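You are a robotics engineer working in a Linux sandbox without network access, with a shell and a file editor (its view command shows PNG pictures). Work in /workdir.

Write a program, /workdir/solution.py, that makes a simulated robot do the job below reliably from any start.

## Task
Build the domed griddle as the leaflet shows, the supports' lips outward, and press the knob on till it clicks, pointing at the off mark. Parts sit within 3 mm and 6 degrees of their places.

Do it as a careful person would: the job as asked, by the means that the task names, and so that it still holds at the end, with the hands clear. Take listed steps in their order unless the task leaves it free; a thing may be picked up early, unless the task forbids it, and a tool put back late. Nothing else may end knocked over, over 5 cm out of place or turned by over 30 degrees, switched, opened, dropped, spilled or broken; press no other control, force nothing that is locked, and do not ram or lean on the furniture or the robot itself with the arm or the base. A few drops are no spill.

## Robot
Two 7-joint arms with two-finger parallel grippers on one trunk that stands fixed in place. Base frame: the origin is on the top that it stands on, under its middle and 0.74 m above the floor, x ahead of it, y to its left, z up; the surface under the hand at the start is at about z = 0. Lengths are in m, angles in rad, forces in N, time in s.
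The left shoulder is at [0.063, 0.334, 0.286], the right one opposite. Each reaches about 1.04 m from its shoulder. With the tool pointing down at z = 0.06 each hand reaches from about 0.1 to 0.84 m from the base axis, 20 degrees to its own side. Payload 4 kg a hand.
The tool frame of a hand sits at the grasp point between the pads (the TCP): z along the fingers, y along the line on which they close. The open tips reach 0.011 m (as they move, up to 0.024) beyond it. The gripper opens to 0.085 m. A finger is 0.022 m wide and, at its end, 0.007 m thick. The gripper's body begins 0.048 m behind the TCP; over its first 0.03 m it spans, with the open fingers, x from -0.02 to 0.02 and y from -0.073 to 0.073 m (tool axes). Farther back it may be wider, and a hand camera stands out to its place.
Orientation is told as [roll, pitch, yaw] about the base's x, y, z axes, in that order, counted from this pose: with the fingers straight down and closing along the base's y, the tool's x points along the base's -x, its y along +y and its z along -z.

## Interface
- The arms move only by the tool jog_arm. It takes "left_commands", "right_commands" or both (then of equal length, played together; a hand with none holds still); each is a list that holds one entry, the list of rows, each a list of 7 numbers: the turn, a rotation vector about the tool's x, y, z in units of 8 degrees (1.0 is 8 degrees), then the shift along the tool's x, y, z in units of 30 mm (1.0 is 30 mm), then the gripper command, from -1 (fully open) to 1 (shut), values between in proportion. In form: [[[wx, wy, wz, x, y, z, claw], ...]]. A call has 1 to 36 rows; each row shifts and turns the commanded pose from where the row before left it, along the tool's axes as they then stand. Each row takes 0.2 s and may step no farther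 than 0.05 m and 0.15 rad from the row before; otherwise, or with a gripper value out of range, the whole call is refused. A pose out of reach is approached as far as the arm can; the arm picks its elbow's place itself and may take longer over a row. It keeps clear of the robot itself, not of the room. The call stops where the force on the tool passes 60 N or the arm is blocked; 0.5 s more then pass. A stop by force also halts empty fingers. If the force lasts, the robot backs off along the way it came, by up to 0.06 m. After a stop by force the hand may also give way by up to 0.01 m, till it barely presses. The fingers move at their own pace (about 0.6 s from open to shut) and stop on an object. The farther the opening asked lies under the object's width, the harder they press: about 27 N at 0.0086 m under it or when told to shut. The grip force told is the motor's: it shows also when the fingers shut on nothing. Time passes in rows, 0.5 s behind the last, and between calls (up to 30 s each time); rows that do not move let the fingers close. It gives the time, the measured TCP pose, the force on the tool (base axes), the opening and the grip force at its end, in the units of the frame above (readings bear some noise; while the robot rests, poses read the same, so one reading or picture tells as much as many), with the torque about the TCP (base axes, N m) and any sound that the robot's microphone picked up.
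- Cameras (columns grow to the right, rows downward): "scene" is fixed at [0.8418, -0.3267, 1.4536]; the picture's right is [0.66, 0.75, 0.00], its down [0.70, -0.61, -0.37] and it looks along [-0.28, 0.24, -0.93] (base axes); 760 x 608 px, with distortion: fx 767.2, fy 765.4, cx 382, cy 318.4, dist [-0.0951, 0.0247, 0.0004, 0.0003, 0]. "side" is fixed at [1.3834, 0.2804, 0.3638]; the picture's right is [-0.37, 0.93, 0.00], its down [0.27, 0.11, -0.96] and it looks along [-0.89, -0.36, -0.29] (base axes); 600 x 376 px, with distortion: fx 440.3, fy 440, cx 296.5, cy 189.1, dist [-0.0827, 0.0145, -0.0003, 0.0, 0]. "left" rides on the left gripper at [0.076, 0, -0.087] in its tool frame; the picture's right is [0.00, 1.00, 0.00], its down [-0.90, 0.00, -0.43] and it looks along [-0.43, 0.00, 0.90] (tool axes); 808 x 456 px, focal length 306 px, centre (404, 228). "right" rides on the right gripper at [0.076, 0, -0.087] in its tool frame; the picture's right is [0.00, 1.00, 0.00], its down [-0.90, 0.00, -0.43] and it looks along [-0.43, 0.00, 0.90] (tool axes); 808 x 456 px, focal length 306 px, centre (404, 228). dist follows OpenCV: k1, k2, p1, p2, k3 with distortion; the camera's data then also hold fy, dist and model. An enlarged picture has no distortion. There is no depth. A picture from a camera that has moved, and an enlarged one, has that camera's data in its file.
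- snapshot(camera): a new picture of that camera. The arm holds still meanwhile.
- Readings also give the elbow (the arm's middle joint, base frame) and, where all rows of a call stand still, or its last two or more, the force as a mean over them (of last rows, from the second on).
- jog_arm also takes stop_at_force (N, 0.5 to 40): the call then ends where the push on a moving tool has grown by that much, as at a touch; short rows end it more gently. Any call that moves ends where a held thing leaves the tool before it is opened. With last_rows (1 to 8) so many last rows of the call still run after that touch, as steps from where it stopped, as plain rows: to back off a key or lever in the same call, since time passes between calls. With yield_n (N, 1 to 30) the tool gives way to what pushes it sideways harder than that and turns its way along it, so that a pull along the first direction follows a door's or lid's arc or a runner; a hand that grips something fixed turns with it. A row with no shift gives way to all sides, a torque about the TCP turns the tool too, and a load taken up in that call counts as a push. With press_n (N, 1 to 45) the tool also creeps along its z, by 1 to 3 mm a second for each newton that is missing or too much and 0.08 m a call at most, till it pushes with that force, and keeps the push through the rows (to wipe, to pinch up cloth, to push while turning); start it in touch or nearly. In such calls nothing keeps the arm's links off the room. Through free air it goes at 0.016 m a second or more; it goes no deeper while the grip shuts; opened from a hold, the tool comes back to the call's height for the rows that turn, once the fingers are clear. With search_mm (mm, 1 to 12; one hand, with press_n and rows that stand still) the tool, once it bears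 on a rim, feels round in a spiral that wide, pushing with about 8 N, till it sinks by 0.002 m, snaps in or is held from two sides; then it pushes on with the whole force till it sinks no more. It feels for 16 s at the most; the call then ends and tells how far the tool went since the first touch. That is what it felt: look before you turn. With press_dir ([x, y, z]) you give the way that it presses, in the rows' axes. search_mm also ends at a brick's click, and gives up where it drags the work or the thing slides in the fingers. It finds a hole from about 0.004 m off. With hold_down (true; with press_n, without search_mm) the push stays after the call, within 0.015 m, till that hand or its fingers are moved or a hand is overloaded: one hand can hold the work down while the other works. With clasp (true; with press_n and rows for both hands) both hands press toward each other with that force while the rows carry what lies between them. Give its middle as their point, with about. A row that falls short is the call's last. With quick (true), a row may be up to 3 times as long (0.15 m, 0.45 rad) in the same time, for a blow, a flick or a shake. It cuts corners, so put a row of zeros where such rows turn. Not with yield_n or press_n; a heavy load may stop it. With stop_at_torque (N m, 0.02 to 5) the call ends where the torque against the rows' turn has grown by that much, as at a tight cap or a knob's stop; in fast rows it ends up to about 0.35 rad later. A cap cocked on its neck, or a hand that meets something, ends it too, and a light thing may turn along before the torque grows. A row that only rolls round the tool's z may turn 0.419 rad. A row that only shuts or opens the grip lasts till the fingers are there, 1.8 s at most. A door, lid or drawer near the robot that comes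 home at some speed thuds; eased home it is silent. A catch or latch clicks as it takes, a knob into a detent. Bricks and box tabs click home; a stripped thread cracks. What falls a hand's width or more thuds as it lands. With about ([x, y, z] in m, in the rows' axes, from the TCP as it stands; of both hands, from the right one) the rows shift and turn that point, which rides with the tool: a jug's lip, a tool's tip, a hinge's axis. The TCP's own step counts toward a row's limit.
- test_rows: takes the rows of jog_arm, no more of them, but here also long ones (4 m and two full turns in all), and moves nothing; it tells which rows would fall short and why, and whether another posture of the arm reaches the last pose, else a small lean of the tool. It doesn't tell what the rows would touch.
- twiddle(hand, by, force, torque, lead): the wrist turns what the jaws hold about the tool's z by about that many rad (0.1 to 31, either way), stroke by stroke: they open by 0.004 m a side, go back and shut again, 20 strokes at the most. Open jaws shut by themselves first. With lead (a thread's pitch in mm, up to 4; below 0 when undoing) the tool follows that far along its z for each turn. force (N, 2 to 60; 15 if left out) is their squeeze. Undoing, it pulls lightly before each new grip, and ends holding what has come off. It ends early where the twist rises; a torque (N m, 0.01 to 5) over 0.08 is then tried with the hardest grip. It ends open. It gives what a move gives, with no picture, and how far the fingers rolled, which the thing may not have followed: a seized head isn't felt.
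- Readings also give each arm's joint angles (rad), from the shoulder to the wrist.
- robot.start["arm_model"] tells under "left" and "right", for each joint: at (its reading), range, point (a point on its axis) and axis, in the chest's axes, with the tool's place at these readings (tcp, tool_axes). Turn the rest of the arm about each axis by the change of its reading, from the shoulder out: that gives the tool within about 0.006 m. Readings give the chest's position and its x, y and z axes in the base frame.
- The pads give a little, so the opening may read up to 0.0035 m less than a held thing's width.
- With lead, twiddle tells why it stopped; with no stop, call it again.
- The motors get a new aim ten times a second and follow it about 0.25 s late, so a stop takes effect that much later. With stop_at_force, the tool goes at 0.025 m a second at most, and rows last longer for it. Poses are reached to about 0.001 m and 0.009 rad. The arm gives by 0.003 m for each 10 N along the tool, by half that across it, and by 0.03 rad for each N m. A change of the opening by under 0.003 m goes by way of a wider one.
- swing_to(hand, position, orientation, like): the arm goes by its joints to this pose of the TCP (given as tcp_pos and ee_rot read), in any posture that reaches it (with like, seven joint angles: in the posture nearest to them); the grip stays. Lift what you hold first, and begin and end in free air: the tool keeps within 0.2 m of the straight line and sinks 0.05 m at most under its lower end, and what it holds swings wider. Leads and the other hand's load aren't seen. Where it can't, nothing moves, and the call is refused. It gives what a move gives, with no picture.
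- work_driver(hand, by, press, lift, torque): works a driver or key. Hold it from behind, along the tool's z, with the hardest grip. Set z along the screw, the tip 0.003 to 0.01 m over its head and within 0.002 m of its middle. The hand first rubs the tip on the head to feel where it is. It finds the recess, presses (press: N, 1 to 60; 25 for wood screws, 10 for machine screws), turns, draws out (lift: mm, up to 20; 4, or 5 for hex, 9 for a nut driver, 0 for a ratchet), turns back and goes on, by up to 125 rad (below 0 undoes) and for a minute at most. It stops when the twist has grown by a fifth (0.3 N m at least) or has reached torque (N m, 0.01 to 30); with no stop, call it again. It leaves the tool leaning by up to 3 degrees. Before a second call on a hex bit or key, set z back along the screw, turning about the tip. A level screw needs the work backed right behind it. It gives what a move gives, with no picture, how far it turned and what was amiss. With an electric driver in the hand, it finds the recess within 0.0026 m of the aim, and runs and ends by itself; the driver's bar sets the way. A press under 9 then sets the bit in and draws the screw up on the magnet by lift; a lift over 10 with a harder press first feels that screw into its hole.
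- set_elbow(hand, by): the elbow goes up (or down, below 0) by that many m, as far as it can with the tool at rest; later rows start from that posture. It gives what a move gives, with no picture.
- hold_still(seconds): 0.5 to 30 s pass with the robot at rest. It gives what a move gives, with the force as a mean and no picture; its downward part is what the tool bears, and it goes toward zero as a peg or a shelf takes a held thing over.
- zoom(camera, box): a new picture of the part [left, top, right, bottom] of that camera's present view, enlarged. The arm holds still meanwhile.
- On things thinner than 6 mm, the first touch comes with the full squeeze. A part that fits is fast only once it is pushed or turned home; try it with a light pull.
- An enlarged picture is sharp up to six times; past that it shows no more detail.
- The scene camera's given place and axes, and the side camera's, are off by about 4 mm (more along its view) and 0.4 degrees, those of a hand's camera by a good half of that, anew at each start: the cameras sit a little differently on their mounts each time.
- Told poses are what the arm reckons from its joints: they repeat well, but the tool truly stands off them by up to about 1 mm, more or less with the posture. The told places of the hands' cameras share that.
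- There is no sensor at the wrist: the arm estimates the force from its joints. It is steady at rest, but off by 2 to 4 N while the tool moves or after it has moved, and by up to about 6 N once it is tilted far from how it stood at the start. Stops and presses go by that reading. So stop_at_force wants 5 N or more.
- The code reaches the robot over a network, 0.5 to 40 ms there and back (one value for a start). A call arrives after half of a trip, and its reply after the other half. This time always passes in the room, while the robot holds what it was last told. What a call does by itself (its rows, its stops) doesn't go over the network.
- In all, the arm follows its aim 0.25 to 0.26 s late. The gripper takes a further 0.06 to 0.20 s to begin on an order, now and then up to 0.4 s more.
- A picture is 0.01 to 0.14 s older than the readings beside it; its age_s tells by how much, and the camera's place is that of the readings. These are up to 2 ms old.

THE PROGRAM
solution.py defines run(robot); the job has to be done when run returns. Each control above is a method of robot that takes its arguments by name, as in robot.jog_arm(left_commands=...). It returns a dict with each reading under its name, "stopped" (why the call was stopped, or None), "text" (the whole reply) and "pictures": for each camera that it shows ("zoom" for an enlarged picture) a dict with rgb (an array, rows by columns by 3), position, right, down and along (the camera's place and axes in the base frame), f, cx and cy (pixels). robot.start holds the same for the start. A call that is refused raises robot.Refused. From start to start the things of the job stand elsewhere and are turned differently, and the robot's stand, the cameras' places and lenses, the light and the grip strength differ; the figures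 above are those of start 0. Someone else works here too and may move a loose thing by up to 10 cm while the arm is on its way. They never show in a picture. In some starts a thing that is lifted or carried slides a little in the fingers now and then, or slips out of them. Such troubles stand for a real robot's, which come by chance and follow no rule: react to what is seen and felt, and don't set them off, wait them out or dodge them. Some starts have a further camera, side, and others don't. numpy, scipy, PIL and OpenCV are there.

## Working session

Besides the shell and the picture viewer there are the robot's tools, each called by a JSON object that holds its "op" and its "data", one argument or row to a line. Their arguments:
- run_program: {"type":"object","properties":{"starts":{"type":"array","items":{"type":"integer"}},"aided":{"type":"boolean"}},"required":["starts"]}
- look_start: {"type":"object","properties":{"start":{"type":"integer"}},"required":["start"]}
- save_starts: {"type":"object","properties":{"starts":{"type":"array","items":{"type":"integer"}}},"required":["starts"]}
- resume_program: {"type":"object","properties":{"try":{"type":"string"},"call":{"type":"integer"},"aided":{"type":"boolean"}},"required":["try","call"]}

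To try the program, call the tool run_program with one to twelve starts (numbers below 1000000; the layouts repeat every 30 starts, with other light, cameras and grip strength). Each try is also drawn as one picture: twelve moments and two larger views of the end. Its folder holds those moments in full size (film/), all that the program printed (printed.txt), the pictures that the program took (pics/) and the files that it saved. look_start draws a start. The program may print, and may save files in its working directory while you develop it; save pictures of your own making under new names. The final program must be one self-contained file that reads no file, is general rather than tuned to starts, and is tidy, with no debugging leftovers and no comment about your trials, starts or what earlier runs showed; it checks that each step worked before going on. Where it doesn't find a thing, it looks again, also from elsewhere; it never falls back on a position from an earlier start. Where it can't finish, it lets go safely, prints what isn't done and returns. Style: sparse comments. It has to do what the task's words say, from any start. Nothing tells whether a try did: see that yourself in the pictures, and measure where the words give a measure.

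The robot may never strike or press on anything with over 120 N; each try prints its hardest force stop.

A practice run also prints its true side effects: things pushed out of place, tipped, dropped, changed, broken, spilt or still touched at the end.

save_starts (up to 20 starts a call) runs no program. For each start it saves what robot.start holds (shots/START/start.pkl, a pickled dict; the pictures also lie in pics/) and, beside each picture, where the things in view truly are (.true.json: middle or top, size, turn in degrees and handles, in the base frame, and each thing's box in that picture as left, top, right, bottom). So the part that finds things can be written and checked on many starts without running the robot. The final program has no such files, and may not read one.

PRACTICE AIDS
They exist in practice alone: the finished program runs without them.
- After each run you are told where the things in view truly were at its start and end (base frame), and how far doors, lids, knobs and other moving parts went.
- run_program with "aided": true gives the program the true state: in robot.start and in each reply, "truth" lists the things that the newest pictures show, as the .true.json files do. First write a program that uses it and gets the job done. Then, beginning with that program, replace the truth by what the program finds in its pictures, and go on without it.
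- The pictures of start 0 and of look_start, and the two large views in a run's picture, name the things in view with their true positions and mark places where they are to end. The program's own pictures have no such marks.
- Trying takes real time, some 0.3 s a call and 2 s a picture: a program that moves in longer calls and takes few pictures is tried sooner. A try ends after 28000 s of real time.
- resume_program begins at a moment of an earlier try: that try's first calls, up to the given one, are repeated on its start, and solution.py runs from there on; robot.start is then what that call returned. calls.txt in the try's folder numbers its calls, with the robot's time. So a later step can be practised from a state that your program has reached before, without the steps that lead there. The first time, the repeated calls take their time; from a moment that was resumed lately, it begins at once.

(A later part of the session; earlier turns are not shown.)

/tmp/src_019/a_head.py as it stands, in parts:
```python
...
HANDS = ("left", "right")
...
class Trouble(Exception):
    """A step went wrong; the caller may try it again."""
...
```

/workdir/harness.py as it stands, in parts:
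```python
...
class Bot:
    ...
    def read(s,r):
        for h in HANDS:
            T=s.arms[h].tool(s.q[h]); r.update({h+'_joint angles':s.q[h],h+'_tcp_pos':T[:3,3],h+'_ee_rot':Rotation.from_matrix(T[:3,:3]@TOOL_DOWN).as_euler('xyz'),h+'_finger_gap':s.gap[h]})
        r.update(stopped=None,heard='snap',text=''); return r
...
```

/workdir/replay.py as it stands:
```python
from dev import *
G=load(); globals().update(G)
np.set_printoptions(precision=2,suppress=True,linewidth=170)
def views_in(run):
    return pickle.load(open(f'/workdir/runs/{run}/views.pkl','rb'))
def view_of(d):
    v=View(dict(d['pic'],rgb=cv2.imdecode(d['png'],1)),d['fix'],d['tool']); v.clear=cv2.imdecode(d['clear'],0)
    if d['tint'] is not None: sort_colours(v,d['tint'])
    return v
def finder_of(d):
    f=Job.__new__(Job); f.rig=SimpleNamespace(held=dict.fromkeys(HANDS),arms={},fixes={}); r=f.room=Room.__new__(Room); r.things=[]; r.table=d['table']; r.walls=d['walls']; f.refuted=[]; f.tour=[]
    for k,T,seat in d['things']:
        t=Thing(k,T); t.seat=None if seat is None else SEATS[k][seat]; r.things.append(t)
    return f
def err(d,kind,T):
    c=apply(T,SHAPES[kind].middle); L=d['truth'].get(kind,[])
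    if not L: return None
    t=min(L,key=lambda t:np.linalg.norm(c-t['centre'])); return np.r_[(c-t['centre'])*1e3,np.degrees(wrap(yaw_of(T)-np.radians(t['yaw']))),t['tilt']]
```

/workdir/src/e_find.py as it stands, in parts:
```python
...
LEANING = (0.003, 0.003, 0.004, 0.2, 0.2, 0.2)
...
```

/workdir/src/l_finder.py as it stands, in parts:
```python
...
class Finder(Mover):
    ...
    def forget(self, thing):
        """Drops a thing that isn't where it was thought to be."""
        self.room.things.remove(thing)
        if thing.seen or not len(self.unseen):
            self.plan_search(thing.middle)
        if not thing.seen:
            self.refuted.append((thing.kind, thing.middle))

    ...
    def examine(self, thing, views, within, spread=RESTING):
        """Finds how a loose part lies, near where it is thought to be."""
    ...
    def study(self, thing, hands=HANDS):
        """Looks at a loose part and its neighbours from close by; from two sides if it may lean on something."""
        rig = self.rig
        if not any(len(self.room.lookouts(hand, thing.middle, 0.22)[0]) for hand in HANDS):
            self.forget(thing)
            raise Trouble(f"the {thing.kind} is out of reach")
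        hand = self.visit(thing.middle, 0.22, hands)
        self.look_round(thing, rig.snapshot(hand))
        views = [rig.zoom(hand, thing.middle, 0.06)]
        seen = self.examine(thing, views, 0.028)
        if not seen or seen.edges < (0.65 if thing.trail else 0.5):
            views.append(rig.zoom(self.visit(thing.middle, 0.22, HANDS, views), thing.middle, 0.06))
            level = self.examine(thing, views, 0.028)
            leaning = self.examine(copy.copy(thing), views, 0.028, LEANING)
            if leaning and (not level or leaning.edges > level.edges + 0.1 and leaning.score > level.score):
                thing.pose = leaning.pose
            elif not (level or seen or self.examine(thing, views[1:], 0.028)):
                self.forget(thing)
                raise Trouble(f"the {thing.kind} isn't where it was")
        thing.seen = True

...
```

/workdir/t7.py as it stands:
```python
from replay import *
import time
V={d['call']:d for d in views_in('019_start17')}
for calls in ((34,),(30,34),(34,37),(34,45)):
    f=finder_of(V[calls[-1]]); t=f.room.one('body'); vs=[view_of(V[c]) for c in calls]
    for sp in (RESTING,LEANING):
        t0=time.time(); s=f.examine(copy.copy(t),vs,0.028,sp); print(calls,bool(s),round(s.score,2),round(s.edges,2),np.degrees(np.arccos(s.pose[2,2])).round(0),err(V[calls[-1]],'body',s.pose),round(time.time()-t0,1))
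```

```bash
cd /workdir && cat > ed.py <<'E'
def sub(f,a,b):
    s=open(f).read(); assert s.count(a)==1,(f,a,s.count(a)); open(f,'w').write(s.replace(a,b))
def cut(f,a,b,new):
    s=open(f).read(); i=s.index(a); j=s.index(b,i); open(f,'w').write(s[:i]+new+s[j:])
A,B,C,D,E_,F_,G_,H,I,J,K,L,M=['src/'+n+'.py' for n in 'a_head b_shapes c_models d_view e_find f_arm g_room h_grips i_dome j_rig k_worker l_finder m_job'.split()]
E
python3 - <<'E'
from ed import *
cut(L,'            level = self.examine(thing, views, 0.028)','        thing.seen = True','''            level = self.examine(thing, views, 0.028)
            leaning = self.examine(thing, views, 0.028, LEANING)
            if level and (leaning.edges < level.edges + 0.1 or leaning.score < level.score):
                thing.pose = level.pose
            elif not (level or leaning or seen or self.examine(thing, views[1:], 0.028)):
                self.forget(thing)
                raise Trouble(f"the {thing.kind} isn't where it was")
''')
sub('replay.py',"held=dict.fromkeys(HANDS),arms={}","held=dict.fromkeys(HANDS),loads=dict,arms={}")
E
sed -i 's/s=f.examine(copy.copy(t),vs,0.028,sp)/s=f.examine(t,vs,0.028,sp)/' t7.py; export OMP_NUM_THREADS=1 OPENBLAS_NUM_THREADS=1; python3 t7.py
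```

```text
(34,) True 0.16 0.39 0.0 [ 5.64 -1.9   7.97  1.17 19.  ] 2.2
(34,) True 0.17 0.65 10.0 [ 2.08 -0.56  3.33 -0.24 19.  ] 3.3
(30, 34) True 0.31 0.46 0.0 [ 5.19 -1.47  7.92  0.59 19.  ] 2.5
(30, 34) True 0.34 0.68 17.0 [ 1.71  0.27  3.22  0.37 19.  ] 3.6
(34, 37) True 0.28 0.36 0.0 [ 6.08 -1.49  7.99  1.25 19.  ] 2.6
(34, 37) True 0.32 0.74 19.0 [ 0.49 -0.1   1.59 -0.23 19.  ] 3.8
(34, 45) True 0.29 0.4 0.0 [ 4.51 -0.98  7.92  0.06 18.  ] 2.5
(34, 45) True 0.32 0.5 16.0 [ 1.96  0.66  5.4   0.04 18.  ] 3.8
```

```bash
cd /workdir && ls && wc -l src/*.py && cat build.sh && cat devhook.py
```

```text
alltruth.txt
build.sh
dev.py
devhook.py
drops.py
e1.py
ed.py
exp.py
fake.py
fix.npy
geo.pkl
geo.py
geo2.py
geo3.py
harness.py
lg.sh
lib0.py
mont.py
pics
replay.py
runs
shots
slips.py
solution.py
src
start0
stats.py
t.py
t1.py
t2.py
t3.py
t4.py
t5.py
t6.py
t7.py
v
   119 src/a_head.py
    61 src/b_shapes.py
   114 src/c_models.py
   165 src/d_view.py
   219 src/e_find.py
   106 src/f_arm.py
   197 src/g_room.py
   151 src/h_grips.py
    90 src/i_dome.py
   148 src/j_rig.py
    65 src/k_worker.py
   267 src/l_finder.py
   357 src/m_job.py
  2059 total
#!/bin/sh
cd /workdir; cat src/*.py > solution.py
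[ "$1" = dev ] && cat devhook.py >> solution.py
python3 -m py_compile solution.py && rm -rf __pycache__


# ================= dev tracing =================
import pickle, time, traceback
np.set_printoptions(precision=4, suppress=True, linewidth=200)
LOG = open("log.txt", "w")
DEV = SimpleNamespace(truth={}, rig=None, n=0, views=[], calls=0)
def log(*a):
    print(f"[{DEV.calls:3d} {DEV.rig.state['clock'] if DEV.rig else 0:6.1f}]", *a, file=LOG, flush=True)
def mm(v): return np.round(np.array(v) * 1e3, 1)
def ps(T): return f"{mm(T[:3,3])} yaw{np.degrees(yaw_of(T)):.1f} up{np.round(T[2,:3],2)}"
class Spy:
    def __init__(s, robot): s.robot = robot; s.start = robot.start; s.Refused = robot.Refused; s.note(robot.start)
    def note(s, r):
        for t in r.get("truth", []) or []:
            k = t["name"].split()[-1]
            L = DEV.truth.setdefault(k, [])
            L[:] = [u for u in L if k == "support" and np.linalg.norm(np.array(u["centre"]) - t["centre"]) > 0.01] + [t]
    def __getattr__(s, name):
        def f(**k):
            DEV.calls += 1
            try: r = getattr(s.robot, name)(**k)
            except s.robot.Refused as e: log("REFUSED", name, e, {a: np.round(b, 2) for a, b in k.items() if a in ("position", "like")}, k.get("hand"), [DEV.rig.joints(h) for h in HANDS]); raise
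            s.note(r)
            if name == "test_rows": log("  . test", r["text"][:200])
            elif name not in ("zoom", "snapshot"):
                hs = [h for h in HANDS if h + "_commands" in k or k.get("hand") == h]
                o = {a: b for a, b in k.items() if "commands" not in a and a not in ("position", "orientation", "like", "hand", "press_dir")}
                n = max([len(k[h + "_commands"][0]) for h in HANDS if h + "_commands" in k] + [0])
                log("  .", name[:5], n, *[f"{a[:5]}={b}" for a, b in o.items()], *[f"{h[0]}{mm(r[h+'_tcp_pos'])} F{np.round(r[h+'_ft_force'],1)} g{r[h+'_finger_gap']}" for h in hs],
                    f"dq{np.abs(np.array(k['like'])-r[k['hand']+'_joint angles']).max():.2f}" if "like" in k else "", "STOP " + r["stopped"].split(";")[0][8:110].replace("the force on the tool changed by as much as was asked", "touch") if r["stopped"] else "", "HEARD " + str(r["heard"]) if r.get("heard") else "",
                    *[l[:200] for l in r["text"].split("\n") if not l.startswith(("left", "right", "clock", "chest", "heard", "stopped")) and l.strip()], *[l[:200] for l in r["text"].split("\n") if "short" in l])
            return r
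        return f
def versus(kind, T):
    c = apply(T, SHAPES[kind].middle); L = DEV.truth.get(kind, [])
    if not L: return ""
    t = min(L, key=lambda t: np.linalg.norm(c - t["centre"]))
    return f" ERR{mm(c - t['centre'])} dyaw{np.degrees(wrap(yaw_of(T) - np.radians(t['yaw']))):.1f} tilt{t['tilt']}"
def trace(owner, name, show=None):
    f = getattr(owner, name) if owner else globals()[name]
    def g(*a, **k):
        t0 = time.process_time()
        if not show: log(">", name, *[x.kind if isinstance(x, Thing) else x for x in a[1:] if isinstance(x, (Thing, str))])
        try: r = f(*a, **k)
        except Trouble as e: log("!", name, e); raise
        if show: log(name, show(r, *a, **k), f"{time.process_time()-t0:.1f}s")
        return r
    setattr(owner, name, g) if owner else globals().__setitem__(name, g)
def draw_fit(tag, shape, T, view):
    im = view.rgb.copy(); im[view.clear == 0] = im[view.clear == 0] // 4 * 3 + np.array([0, 0, 60], "u1")
    for u in edge_samples(shape, T, view)[1]: cv2.circle(im, (int(u[0] * 16), int(u[1] * 16)), 12, (0, 255, 0), -1, cv2.LINE_AA, 4)
    DEV.n += 1; cv2.imwrite(f"f{DEV.calls:03d}_{DEV.n:03d}_{tag}.jpg", im[..., ::-1], [cv2.IMWRITE_JPEG_QUALITY, 88])
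def kind_of(shape): return [k for k, s in SHAPES.items() if s is shape][0]
_view = Rig.view
def dump_things(): return [(t.kind, t.pose, None if t.seat is None else [s is t.seat for s in SEATS[t.kind]].index(True)) for t in DEV.room.things]
def view(self, camera, picture, wide=True):
    DEV.rig = self; v = DEV.last = _view(self, camera, picture, wide); v.tag = DEV.calls
    pic = {k: x for k, x in picture.items() if k != "rgb"}
    DEV.views.append(dict(call=DEV.calls, camera=camera, pic=pic, png=cv2.imencode(".png", picture["rgb"])[1], clear=cv2.imencode(".png", v.clear)[1], fix=self.fixes.get(camera), tool=v.tool, tint=self.tints.get(camera), wide=wide,
                          held={h: (l.thing.kind, l.grip) for h, l in self.held.items() if l}, things=dump_things(), table=DEV.room.table, walls=DEV.room.walls, q={h: self.joints(h) for h in HANDS}, truth={k: list(x) for k, x in DEV.truth.items()}))
    return v
Rig.view = view
_room = Room.__init__
def room_init(self, rig): _room(self, rig); DEV.room = self; DEV.rig = rig
Room.__init__ = room_init
def show_examine(r, s, thing, views, *a, **k):
    draw_fit("ex_" + thing.kind, thing.shape, r.pose, views[-1])
    return f"{thing.kind} {bool(r)} col{r.colour:.2f} edg{r.edges:.2f} {ps(r.pose)}{versus(thing.kind, r.pose)}"
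trace(Finder, "examine", show_examine)
def show_base(r, s, views, *a, **k):
    b = s.room.one("base"); draw_fit("base", b.shape, b.pose, views[-1]); return f"{ps(b.pose)}{versus('base', b.pose)} share{DEV.share:.2f}"
trace(Finder, "measure_base", show_base)
_fe = fit_edges
def fit_edges(*a, **k):
    r = _fe(*a, **k); DEV.share = r[1]; DEV.x = r[0]; return r
_fp = fit_round
def fit_round(shape, T, views, *a, **k):
    r = _fp(shape, T, views, *a, **k)
    log(kind_of(shape), "fit", ps(r[0]), versus(kind_of(shape), r[0]), f"share{r[1]:.2f}")
    if shape is SHAPES["dome"]:
        for v in views: draw_fit("dome", shape, r[0], v)
    return r
_id = identify
def identify(*a, **k): DEV.seen = _id(*a, **k); return DEV.seen
_cal = Finder.calibrate
def cal(s, hand):
    new = hand not in s.rig.fixes; _cal(s, hand)
    if new: log("calibrate", hand, mm(DEV.x[:3]), np.degrees(DEV.x[3:6]), f"share{DEV.share:.2f}", ps(s.room.one("base").pose), versus("base", s.room.one("base").pose))
Finder.calibrate = cal
def show_held(r, s, hand, view, *a, **k):
    l = s.rig.held[hand]; draw_fit("held_" + l.thing.kind, l.thing.shape, view.tool @ l.grip, view)
    return f"{l.thing.kind} change {r[0]*1e3:.1f}mm {np.degrees(r[1]):.1f}deg {versus(l.thing.kind, view.tool @ l.grip)}"
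trace(Job, "in_hand", show_held)
trace(None, "plan_move", lambda r, room, t, goal, *a, **k: f"{t.kind} " + (f"{r.hand} goal{ps(r.goal)} c{r.cost:.1f} w{r.width} lean{np.degrees(np.arccos(-0.99999*(t.pose @ r.tool)[2,2])):.0f} q{np.round(r.start,2)}" if r else "NONE"))
for n in ("plan_carry", "plan_drag"): trace(None, n, lambda r, *a, **k: "NONE" if not r else f"c{r.cost:.1f} {ps(r.goal)} " + " ".join(f"{h} w{g.width} lean{np.degrees(np.arccos(-0.99999*g.tool[2,2])):.0f} q{np.round(g.track[0],2)}..{np.round(g.track[-1],2)}" for h, g in r.grips.items()))
_route = Room.route
def route(s, hand, goal):
    t0 = time.process_time(); r = _route(s, hand, goal)
    if r is None or len(r) > 1: log("route", hand, r and len(r), f"{time.process_time()-t0:.1f}s")
    return r
Room.route = route
trace(Rig, "settle", lambda r, s, hand, T, *a: f"{mm(s.tool(hand)[:3,3]-T[:3,3])} {np.round(np.degrees(turn_vector(s.tool(hand)[:3,:3] @ T[:3,:3].T)),2)}")
_spot = Finder.spot
def spot(s, views):
    n = len(s.room.things); _spot(s, views)
    for t in s.room.things[n:]: log("spotted", t.kind, ps(t.pose), versus(t.kind, t.pose))
Finder.spot = spot
def show_sits(r, s, thing, *a):
    draw_fit("sits_" + thing.kind, thing.shape, DEV.seen.pose, DEV.last)
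    return f"{thing.kind} {r} off {ps(inv(s.room.one('base').pose @ thing.seat) @ DEV.seen.pose)} col{DEV.seen.colour:.2f} edg{DEV.seen.edges:.2f}{versus(thing.kind, DEV.seen.pose)}"
trace(Job, "sits", show_sits)
trace(Job, "lower", lambda r, s, hand, tool, *a: f"{r} {mm(s.rig.tool(hand)[:3,3]-tool[:3,3])}")
trace(Job, "carry", lambda r, s, *a, **k: " ".join(f"q{np.round(s.rig.joints(h),2)}" for h in HANDS))
for n in ("fit_part", "fit_dome", "take", "set_down", "check", "inspect", "ease_down"): trace(Job, n)
for n in ("study", "comb", "forget"): trace(Finder, n)
FORCE = 0.45
_take = Job.take
def take(s, plan, replan):
    plan = _take(s, plan, replan)
    if not hasattr(DEV, "rng"): DEV.rng = np.random.default_rng(int(s.rig.robot.start["pictures"]["scene"]["rgb"].astype(int).sum())); DEV.forced = []
    if DEV.rng.random() < FORCE and DEV.forced.count(plan.thing.kind) < 1 + (plan.thing.kind == "support"):
        DEV.forced.append(plan.thing.kind); DEV.pending = plan.hand
        if DEV.rng.random() < 0.55: drop(s.rig)
    return plan
def drop(rig):
    hand, DEV.pending = DEV.pending, None; log("FORCED DROP", rig.held[hand].thing.kind, mm(rig.tool(hand)[:3, 3]))
    rig.robot.robot.jog_arm(**{hand + "_commands": [[[0] * 6 + [max(-1, 1 - (rig.gap(hand) + 0.02) / 0.0425)]] * 3]})
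    rig.robot.robot.jog_arm(**{hand + "_commands": [[[0] * 6 + [1]]]}); DEV.calls += 2
    rig.move(hand, rig.aims[hand], rest=1)
_swing = Rig.swing
def swing(s, hand, goal):
    if getattr(DEV, "pending", None) == hand and s.held[hand]:
        DEV.pending = None; _swing(s, hand, s.joints(hand) + DEV.rng.uniform(0.3, 1) * (goal - s.joints(hand))); DEV.pending = hand; drop(s)
    _swing(s, hand, goal)
Rig.swing = swing
Job.take = take
_run = run
def run(robot):
    try: _run(Spy(robot))
    except Exception: log(traceback.format_exc()); print(traceback.format_exc()[-600:])
    finally:
        pickle.dump(DEV.views, open("views.pkl", "wb")); print("calls", DEV.calls, "clock", DEV.rig.state["clock"])
```

```bash
cd /workdir && cat src/a_head.py src/b_shapes.py src/c_models.py src/d_view.py
```

```text
"""Builds the domed griddle: burner body, flame ring, cap, three supports, knob, dome."""
import copy
import itertools
from types import SimpleNamespace

import cv2
import numpy as np
from scipy.spatial import ConvexHull
from scipy.spatial.transform import Rotation

PI = np.pi
X, Y, Z = np.eye(3)
HANDS = ("left", "right")
TOOL_DOWN = np.diag([-1.0, 1.0, -1.0])
CAMERA_AT = np.array([0.076, 0.0, -0.087])
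CAMERA_AXES = np.array([[0, 1, 0], [-0.9026, 0, -0.4305], [-0.4305, 0, 0.9026]]).T


class Trouble(Exception):
    """A step went wrong; the caller may try it again."""


class Refusal(Trouble):
    """The robot turned a call down; nothing moved."""


class Slip(Trouble):
    """A thing left the fingers."""

    def __init__(self, message, place):
        super().__init__(message)
        self.place = place


class Plan(SimpleNamespace):
    """What a planner chose."""


# ---------------------------------------------------------------- frames


def turn(vector):
    return Rotation.from_rotvec(np.array(vector, float)).as_matrix()


def turn_vector(matrix):
    return Rotation.from_matrix(matrix).as_rotvec()


def frame(at=(0, 0, 0), axes=None, yaw=0.0):
    T = np.eye(4)
    T[:3, :3] = turn(Z * yaw) if axes is None else axes
    T[:3, 3] = at
    return T


def inv(T):
    return frame(-T[:3, :3].T @ T[:3, 3], T[:3, :3].T)


def apply(T, points):
    return np.asarray(points) @ T[:3, :3].T + T[:3, 3]


def apply_each(poses, points):
    return points @ poses[:, :3, :3].transpose(0, 2, 1) + poses[:, None, :3, 3]


def shifted(T, by):
    T = T.copy()
    T[..., :3, 3] += by
    return T


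def raised(T, by):
    return shifted(T, Z * by)


def yaw_of(T):
    return float(np.arctan2(T[1, 0], T[0, 0]))


def wrap(angle, period=2 * PI):
    return (angle + period / 2) % period - period / 2


def unit(v):
    return v / np.maximum(np.linalg.norm(v, axis=-1, keepdims=True), 1e-12)


def apart(A, B):
    """Distance and angle between two poses."""
    return np.linalg.norm(A[:3, 3] - B[:3, 3]), np.linalg.norm(turn_vector(A[:3, :3].T @ B[:3, :3]))


def between(A, B, share):
    R = A[:3, :3] @ turn(share * turn_vector(A[:3, :3].T @ B[:3, :3]))
    return frame(A[:3, 3] + share * (B[:3, 3] - A[:3, 3]), R)


def line(A, B, stride=0.04, twist=0.13):
    """Poses from A (left out) to B, one for each row."""
    distance, angle = apart(A, B)
    count = int(max(distance / stride, angle / twist)) + 1
    return [between(A, B, (k + 1) / count) for k in range(count)]


def circle(radius, z, count=32):
    a = np.arange(count) * 2 * PI / count
    return np.c_[radius * np.cos(a), radius * np.sin(a), np.full(count, float(z))]


def corners(xs, ys, zs):
    return np.array(list(itertools.product(xs, ys, zs)), float)


BALL = unit(np.delete(corners((-1, 0, 1), (-1, 0, 1), (-1, 0, 1)), 13, 0))


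# ---------------------------------------------------------------- shapes


class Shape:
    """Convex solids, with marks (painted or sunk outlines on level faces), sampled along their edges."""

    def __init__(self, solids, marks=(), spacing=0.001):
        self.solids = [np.asarray(s, float) for s in solids]
        self.planes, lines = [], []
        for solid in self.solids:
            hull = ConvexHull(solid)
            self.planes.append(np.unique(hull.equations.round(5), axis=0))
            normal = hull.equations[:, :3]
            for i, (face, beside) in enumerate(zip(hull.simplices, hull.neighbors)):
                for k, j in enumerate(beside):
                    if j > i and normal[i] @ normal[j] < 0.9999:
                        lines.append((*solid[np.delete(face, k)], normal[i], normal[j]))
        for outline, facing in marks:
            lines += [(a, b, facing, -facing) for a, b in zip(outline, np.roll(outline, -1, 0))]
        rows = []
        for a, b, one, other in lines:
            count = max(1, round(np.linalg.norm(b - a) / spacing))
            rows += [(a + (b - a) * (k + 0.5) / count, unit(b - a), one, other) for k in range(count)]
        self.points, self.tangents, self.one, self.other = np.array(rows).transpose(1, 0, 2)
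        bend = (self.one * self.other).sum(1)
        self.mark, self.sharp = bend < -0.999, bend < 0.9
        self.vertices = np.vstack(self.solids)
        self.middle = (self.vertices.min(0) + self.vertices.max(0)) / 2
        self.half = self.vertices.max(0) - self.middle
        self.bounds = [np.vstack([p, np.c_[BALL, -(s @ BALL.T).max(0)]]) for p, s in zip(self.planes, self.solids)]
        self.radius = np.linalg.norm(self.vertices - self.middle, axis=1).max()

    def distance(self, points):
        return np.min([(points @ p[:, :3].T + p[:, 3]).max(-1) for p in self.bounds], 0)

    def hides(self, eye, points, slack=0.0002):
        hidden = np.zeros(len(points), bool)
        for p in self.planes:
            start = p[:, :3] @ eye + p[:, 3] + slack
            rate = (points - eye) @ p[:, :3].T
            t = -start / np.where(np.abs(rate) < 1e-12, 1e-12, rate)
            hidden |= np.where(rate < 0, t, 0).max(1).clip(0) < np.where(rate >= 0, t, 1).min(1).clip(max=1)
        return hidden

    def edges(self, eye):
        """Indices of the edge samples that show from eye."""
        to_eye = unit(eye - self.points)
        a, b = (to_eye * self.one).sum(1) > 0, (to_eye * self.other).sum(1) > 0
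        shown = np.flatnonzero(np.where(self.mark, a, (a != b) | (a & self.sharp)))
        return shown[~self.hides(eye, self.points[shown])]


def disc(radius, low, high, bevel=0.0, count=36):
    rings = [(radius - bevel, low), (radius, low + bevel), (radius, high - bevel), (radius - bevel, high)]
    return np.vstack([circle(r, z, count) for r, z in (rings if bevel else rings[1:3])])


def rectangle(xs, ys, z):
    return corners(xs, ys, [z])[[0, 1, 3, 2]]


# ---------------------------------------------------------------- the things, in metres

PLATE = 0.04
PLATE_HALF = np.array([0.115, 0.1375])
BURNER = np.array([0.0, 0.0225, 0.0])
STEM = np.array([0.0, -0.106, 0.0])
SOCKETS = [frame(BURNER, yaw=a) @ frame(0.0975 * X) for a in np.radians([90, 210, 330])]
TABLE_HALF = np.array([0.6, 0.425])
HANDLE = np.array([0.13, 0.0, 0.022])


def base_shape():
    solids = [corners([-0.115, 0.115], [-0.1375, 0.1375], [0.01, PLATE]),
              disc(0.003, PLATE, PLATE + 0.023, count=16) + BURNER + 0.035 * X,
              disc(0.003, PLATE, PLATE + 0.015, 0.0009, 16) + STEM]
    paint = PLATE + 0.0003
    marks = [circle(0.0157, PLATE) + BURNER, rectangle([-0.1002, 0.1002], [-0.135, -0.077], paint),
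             np.array([[0, -0.0888, paint], [0.0042, -0.0786, paint], [-0.0042, -0.0786, paint]])]
    for T in SOCKETS:
        solids.append(apply(T, corners([-0.0139, 0.0139], [-0.012, 0.012], [PLATE, PLATE + 0.0116])))
        marks.append(apply(T, rectangle([-0.0075, 0.0075], [-0.0055, 0.0055], PLATE + 0.0116)))
    return Shape(solids, [(m, Z) for m in marks], 0.0015)


def dome_shape():
    ball = (0.1**2 + 0.045**2) / 0.09
    rings = [circle(r, 0.055 - ball + np.sqrt(ball**2 - r**2), 48) for r in np.linspace(0.1, 0.01, 6)]
    solids = [np.vstack([circle(0.1, 0, 48)] + rings)]
    for side in (1, -1):
        solids.append(disc(0.009, -0.034, 0.034, 0.002, 20)[:, [0, 2, 1]] + HANDLE * [side, 1, 1])
        solids += [corners([side * 0.085, side * 0.13], [y - 0.004, y + 0.004], [0.0215, 0.0235]) for y in (0.022, -0.022)]
    return Shape(solids, spacing=0.003)


def leaflet_shape():
    slope = frame((0, -0.0965, 0.003), turn(np.radians(59.8) * X))
    board = apply(slope, corners([-0.21, 0.21], [0, 0.303], [-0.002, 0]))
    strut = apply(slope, rectangle([-0.18, 0.18], [0.01, 0.29], -0.003))
    panels = [rectangle([-0.2015, 0.2015], [0.009, 0.272], 0), rectangle([-0.067, 0.067], [0.009, 0.272], 0),
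              rectangle([-0.2015, 0.2015], [0.097, 0.184], 0)]
    return Shape([board, corners([-0.21, 0.21], [-0.092, 0.097], [0, 0.003]), np.vstack([strut, strut * [1, 1, 0]])],
                 [(apply(slope, panel), slope[:3, 2]) for panel in panels], 0.005)


FORK = [corners([0.025, 0.0397], [s * 0.0042, s * 0.0076], [0.016, 0.024]) for s in (1, -1)]
POINTER = rectangle([-0.0016, 0.0016], [0.001, 0.0145], 0.021)
LIP = np.vstack([corners([0.0042, 0.0109], [-0.0066, 0.0066], [0.0407]),
                 corners([0.0087, 0.0109], [-0.0066, 0.0066], [0.0517])])
RACK_HOLES = [frame((x, 0, 0.005)) for x in (-0.06, 0, 0.06)]

SHAPES = {
    "base": base_shape(),
    "body": Shape([disc(0.015, 0, 0.017, 0.0008), disc(0.0259, 0.016, 0.022, 0.0008),
                   disc(0.0259, 0.022, 0.032, 0.0008)] + FORK,
                  [(circle(0.0192, 0.032, 36), Z), (circle(0.011, 0, 36), -Z)], 0.0015),
    "ring": Shape([disc(0.0177, 0, 0.01, 0.0008), disc(0.0277, 0.009, 0.022, 0.0005)],
                  [(circle(0.0153, 0.022, 36), Z), (circle(0.0153, 0, 36), -Z)], 0.0015),
    "cap": Shape([disc(0.014, 0, 0.01, 0.001), disc(0.0278, 0.008, 0.017, 0.0018)], spacing=0.0015),
    "knob": Shape([disc(0.0165, 0, 0.0143, 0.0005), disc(0.0165, 0.0143, 0.0206, 0.002)],
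                  [(POINTER, Z), (circle(0.0038, 0, 16), -Z)], 0.0015),
    "support": Shape([corners([-0.0068, 0.0068], [-0.0046, 0.0046], [0, 0.011]),
                      corners([-0.0109, 0.0109], [-0.0066, 0.0066], [0.011, 0.0407]), LIP]),
    "dome": dome_shape(),
    "rack": Shape([corners([-0.08, 0.08], [-0.016, 0.016], [0, 0.016])],
                  [(apply(T, rectangle([-0.0075, 0.0075], [-0.0055, 0.0055], 0.011)), Z) for T in RACK_HOLES], 0.003),
    "leaflet": leaflet_shape(),
    "trunk": Shape([disc(0.052, 0, 0.08, count=12), corners([-0.125, 0.082], [-0.032, 0.032], [0.065, 0.13]),
                    np.vstack([circle(0.024, 0.1, 8) + 0.01 * X, circle(0.024, 0.9, 8) - 0.232 * X]),
                    corners([-0.3, -0.09], [-0.06, 0.06], [0.75, 0.95])], spacing=1),
    "column": Shape([disc(0.056, 0, 0.33, count=12)], spacing=1),
}

# Where each part ends, on the base; the supports have a socket each.
SEATS = {
    "body": [frame(BURNER + 0.024 * Z)],
    "ring": [frame(BURNER + 0.048 * Z)],
    "cap": [frame(BURNER + 0.0635 * Z)],
    "support": [raised(T, 0.041) for T in SOCKETS],
    "knob": [frame(STEM + 0.041 * Z)],
    "dome": [frame(BURNER + 0.0817 * Z)],
}
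ROUND = ("ring", "cap")


def tip_of(gap):
    """How far the finger tips reach past the TCP; they swing out as the gripper shuts."""
    return 0.0572 * np.sqrt(1 - (gap / 0.1143 - 0.094) ** 2) - 0.0324


def hand_balls(gap):
    """Centres (tool frame) and radii of balls that cover the hand."""
    tip, half = tip_of(gap), gap / 2
    across, along = (-0.0095, -0.005, 0, 0.005, 0.0095), tip - np.array([0.0015, 0.007, 0.014, 0.023, 0.033])
    finger = [(*p, 0.0015) for p in corners(across, [half + 0.0015], along)]
    finger += [(*p, 0.0015) for p in corners(across[::2], [half + 0.006], along[:1])]
    finger += [(*p, 0.004) for p in corners([-0.0065, 0, 0.0065], [half + 0.0095], along[1:] - 0.003)]
    finger += [(0, half + 0.014, tip - 0.053, 0.016), (0, 0.03 + 0.6 * half, -0.06, 0.019),
               (0, 0.042 + 0.3 * half, -0.08, 0.019), (0, 0.017, -0.068, 0.021), (0.058, 0.02, -0.155, 0.03)]
    rest = [(0, 0, -0.1, 0.042), (0, 0, -0.135, 0.043), (-0.042, 0, -0.1, 0.026), (0.081, 0, -0.098, 0.025),
            (0.055, 0, -0.11, 0.015)]
    balls = np.vstack([finger, np.array(finger) * [1, -1, 1, 1], rest])
    return balls[:, :3], balls[:, 3]


def hand_outline(gap):
    """The parts of the hand that its own camera sees."""
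    tip, half = tip_of(gap), gap / 2
    finger = [corners([-0.0125, 0.0125], [half - 0.0005, half + 0.016], [tip + 0.0015, tip - 0.04]),
              np.vstack([corners([-0.016, 0.016], [half - 0.003, half + 0.033], [tip - 0.04]),
                         corners([-0.021, 0.021], [0.002, 0.075], [-0.075])])]
    palm = corners([-0.021, 0.021], [-0.035, 0.035], [-0.046, -0.08])
    return finger + [f * [1, -1, 1] for f in finger] + [palm]


# ---------------------------------------------------------------- pictures


class View:
    """A picture with its camera. Blockers are (shape, pose) pairs that may stand in front of things."""

    def __init__(self, picture, fix=None, tool=None):
        self.rgb = np.ascontiguousarray(picture["rgb"])
        axes = np.array([picture["right"], picture["down"], picture["along"]], float).T
        self.told = frame(picture["position"], Rotation.from_matrix(axes).as_matrix())
        self.pose = self.told if fix is None else self.told @ fix
        self.focal = np.array([picture["f"], picture.get("fy", picture["f"])])
        self.centre = np.array([picture["cx"], picture["cy"]]) - 0.5
        self.dist = np.array(picture.get("dist", np.zeros(5)), float)
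        self.size = np.array(self.rgb.shape[1::-1])
        self.clear = np.ones(self.rgb.shape[:2], "u1")
        self.tool, self.blockers, self.blurred, self.colours = tool, [], {}, {}

    @property
    def eye(self):
        return self.pose[:3, 3]

    def bend(self, r2):
        r2 = np.minimum(r2, 1.5)
        return 1 + r2 * (self.dist[0] + r2 * self.dist[1])

    def pixels(self, local):
        flat = local[..., :2] / np.maximum(local[..., 2:], 1e-3)
        return flat * self.bend((flat**2).sum(-1, keepdims=True)) * self.focal + self.centre

    def project(self, points):
        return self.pixels(apply(inv(self.pose), points))

    def on_level(self, pixels, z):
        flat = bent = (np.asarray(pixels, float) - self.centre) / self.focal
        for _ in range(5):
            flat = bent / self.bend((flat**2).sum(-1, keepdims=True))
        ray = np.concatenate([flat, np.ones_like(flat[..., :1])], -1) @ self.pose[:3, :3].T
        return self.eye + ray * (z - self.eye[2]) / np.minimum(ray[..., 2:], -1e-3)

    def holds(self, pixels, border=2):
        return ((pixels > border) & (pixels < self.size - 1 - border)).all(-1)

    def scale(self, point):
        """Pixels to the metre at that point."""
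        return self.focal[0] / max((point - self.eye) @ self.pose[:3, 2], 0.02)

    def draw(self, image, solids, value, shrink=1, corner=0):
        for solid in solids:
            local = apply(inv(self.pose), solid)
            local = local[local[:, 2] > 0.015]
            if len(local) > 2:
                pixels = (self.pixels(local).clip(-3e4, 3e4) + 0.5) / shrink - 0.5 - corner
                cv2.fillConvexPoly(image, cv2.convexHull(np.int32(16 * pixels)), value, shift=4)
        return image

    def unblocked(self, points):
        pixels = self.project(points)
        free = self.holds(pixels, 4) & (sample(self.clear, pixels) > 0)
        for shape, T in self.blockers:
            free &= ~shape.hides(apply(inv(T), self.eye), apply(inv(T), points))
        return free

    def smooth(self, sigma):
        sigma = round(2 * sigma) / 2
        if sigma not in self.blurred:
            self.blurred[sigma] = cv2.GaussianBlur(np.log(self.rgb.astype("f4") + 25), (0, 0), sigma)
        return self.blurred[sigma]


def sample(image, pixels):
    flat = np.asarray(pixels, "f4").reshape(-1, 2)
    grid = np.resize(flat, (len(flat) // 1024 + 1, 1024, 2))
    values = cv2.remap(image, grid, None, cv2.INTER_LINEAR, borderMode=cv2.BORDER_REPLICATE)
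    return values.reshape(-1, *image.shape[2:])[: len(flat)].reshape(*np.shape(pixels)[:-1], *image.shape[2:])


def edge_samples(shape, T, view):
    """The shape's edge points that this view shows, with their pixels and the edges' normals there."""
    shown = shape.edges(apply(inv(T), view.eye))
    points = apply(T, shape.points[shown])
    pixels = view.project(points)
    step = view.project(points + 1e-4 * shape.tangents[shown] @ T[:3, :3].T) - pixels
    keep = view.unblocked(points) & (np.linalg.norm(step, axis=1) > 2.5e-5 * view.scale(T[:3, 3]))
    return shape.points[shown][keep], pixels[keep], unit(step[keep, ::-1]) * [1, -1]


def nearest_edges(view, pixels, normals, reach):
    """For each pixel: the offset to the likeliest edge along its normal, and that edge's strength (0 to 1)."""
    sigma = float(np.clip(reach / 7, 1, 4))
    step = sigma / 2
    offsets = np.arange(-np.ceil(reach / step) - 2, np.ceil(reach / step) + 3) * step
    line = pixels[:, None] + offsets[:, None] * normals[:, None]
    along = 1.5 * sigma * normals[:, None, ::-1] * [1, -1]
    profile = sum(sample(view.smooth(sigma), line + k * along) for k in (-1, 0, 1)) / 3
    slope = np.linalg.norm(profile[:, 2:] - profile[:, :-2], axis=2)
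    before, here, after, offsets = slope[:, :-2], slope[:, 1:-1], slope[:, 2:], offsets[2:-2]
    strength = here**2 / (here**2 + 0.04**2) * ((here > before) & (here >= after))
    best = (strength * here**0.25 * np.exp(-1.5 * (offsets / reach) ** 2)).argmax(1)
    pick = np.arange(len(pixels)), best
    fine = (before[pick] - after[pick]) / np.minimum(before[pick] - 2 * here[pick] + after[pick], -1e-9) / 2
    return offsets[best] + step * fine.clip(-1, 1), strength[pick]


def nudge(x):
    return frame(x[:3], turn(x[3:6]))


def fit_edges(shape, views, poses, spread, reaches):
    """Finds the numbers x, each expected within its spread, that lay the shape's edges on the pictures'.

    poses(x) gives the shape's pose for each view. Returns x and the share of the edges that were matched.
    """
    spread = np.asarray(spread, float)
    x, share = np.zeros(len(spread)), 0.0
    for reach in reaches:
        matches = []
        for view, T in zip(views, poses(x)):
            points, pixels, normals = edge_samples(shape, T, view)
            scale = view.scale(apply(T, shape.middle))
            within = max(reach * scale, 2.0)
            offset, strength = nearest_edges(view, pixels, normals, within) if len(points) else ([], [])
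            matches.append((points, normals, (pixels * normals).sum(1) + offset, strength, within, scale))
        strength = np.concatenate([m[3] for m in matches])
        if len(strength) < 25:
            return x, 0.0
        within = np.concatenate([np.full(len(m[0]), m[4]) for m in matches])
        near = np.concatenate([np.full(len(m[0]), max(0.0005 * m[5], 0.8)) for m in matches])

        def misses(y):
            return np.concatenate([(v.project(apply(T, m[0])) * m[1]).sum(1) - m[2]
                                   for v, T, m in zip(views, poses(y), matches)])

        miss = misses(x)
        slopes = np.array([misses(x + d) - miss for d in np.diag(spread) * 1e-3]).T * 1e3
        change = np.zeros(len(x))
        for soft in (0.8, 0.5, 0.3, 0.2, 0.2):
            weight = strength / (1 + ((miss + slopes @ change) / (soft * within)) ** 2) ** 2 / (4 * within) ** 2
            weighted = slopes.T * weight * 8
            change = -np.linalg.solve(weighted @ slopes + np.eye(len(x)), weighted @ miss + x / spread)
        x = x + change * spread
        share = float(np.mean(strength * (np.abs(miss + slopes @ change) < near)))
    return x, share


COARSE = (0.005, 0.004, 0.003, 0.002, 0.0013, 0.0008, 0.0006)
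FINE = COARSE[3:]
ROUGH = (0.012, 0.008, 0.005, 0.003)


def fit_pose(shape, T, views, spread, reaches=COARSE):
    """Refines T by shifts and turns along the base's axes (spread: six numbers) about the shape's middle."""
    pivot = frame(apply(T, shape.middle))
    local = inv(pivot) @ T
    x, share = fit_edges(shape, views, lambda y: [pivot @ nudge(y) @ local] * len(views), spread, reaches)
    return pivot @ nudge(x) @ local, share


def fit_round(shape, T, views, spread, step):
    """The best of several fits that begin a step off T, shifted or turned."""
    starts = [shifted(T @ frame(yaw=side * step / shape.radius), by)
              for side in (0, 1, -1) for by in (0, *circle(step, 0, 4 if side else 6))]
    return max((fit_pose(shape, U, views, spread, ROUGH[1:] + FINE) for U in starts), key=lambda fit: fit[1])
```

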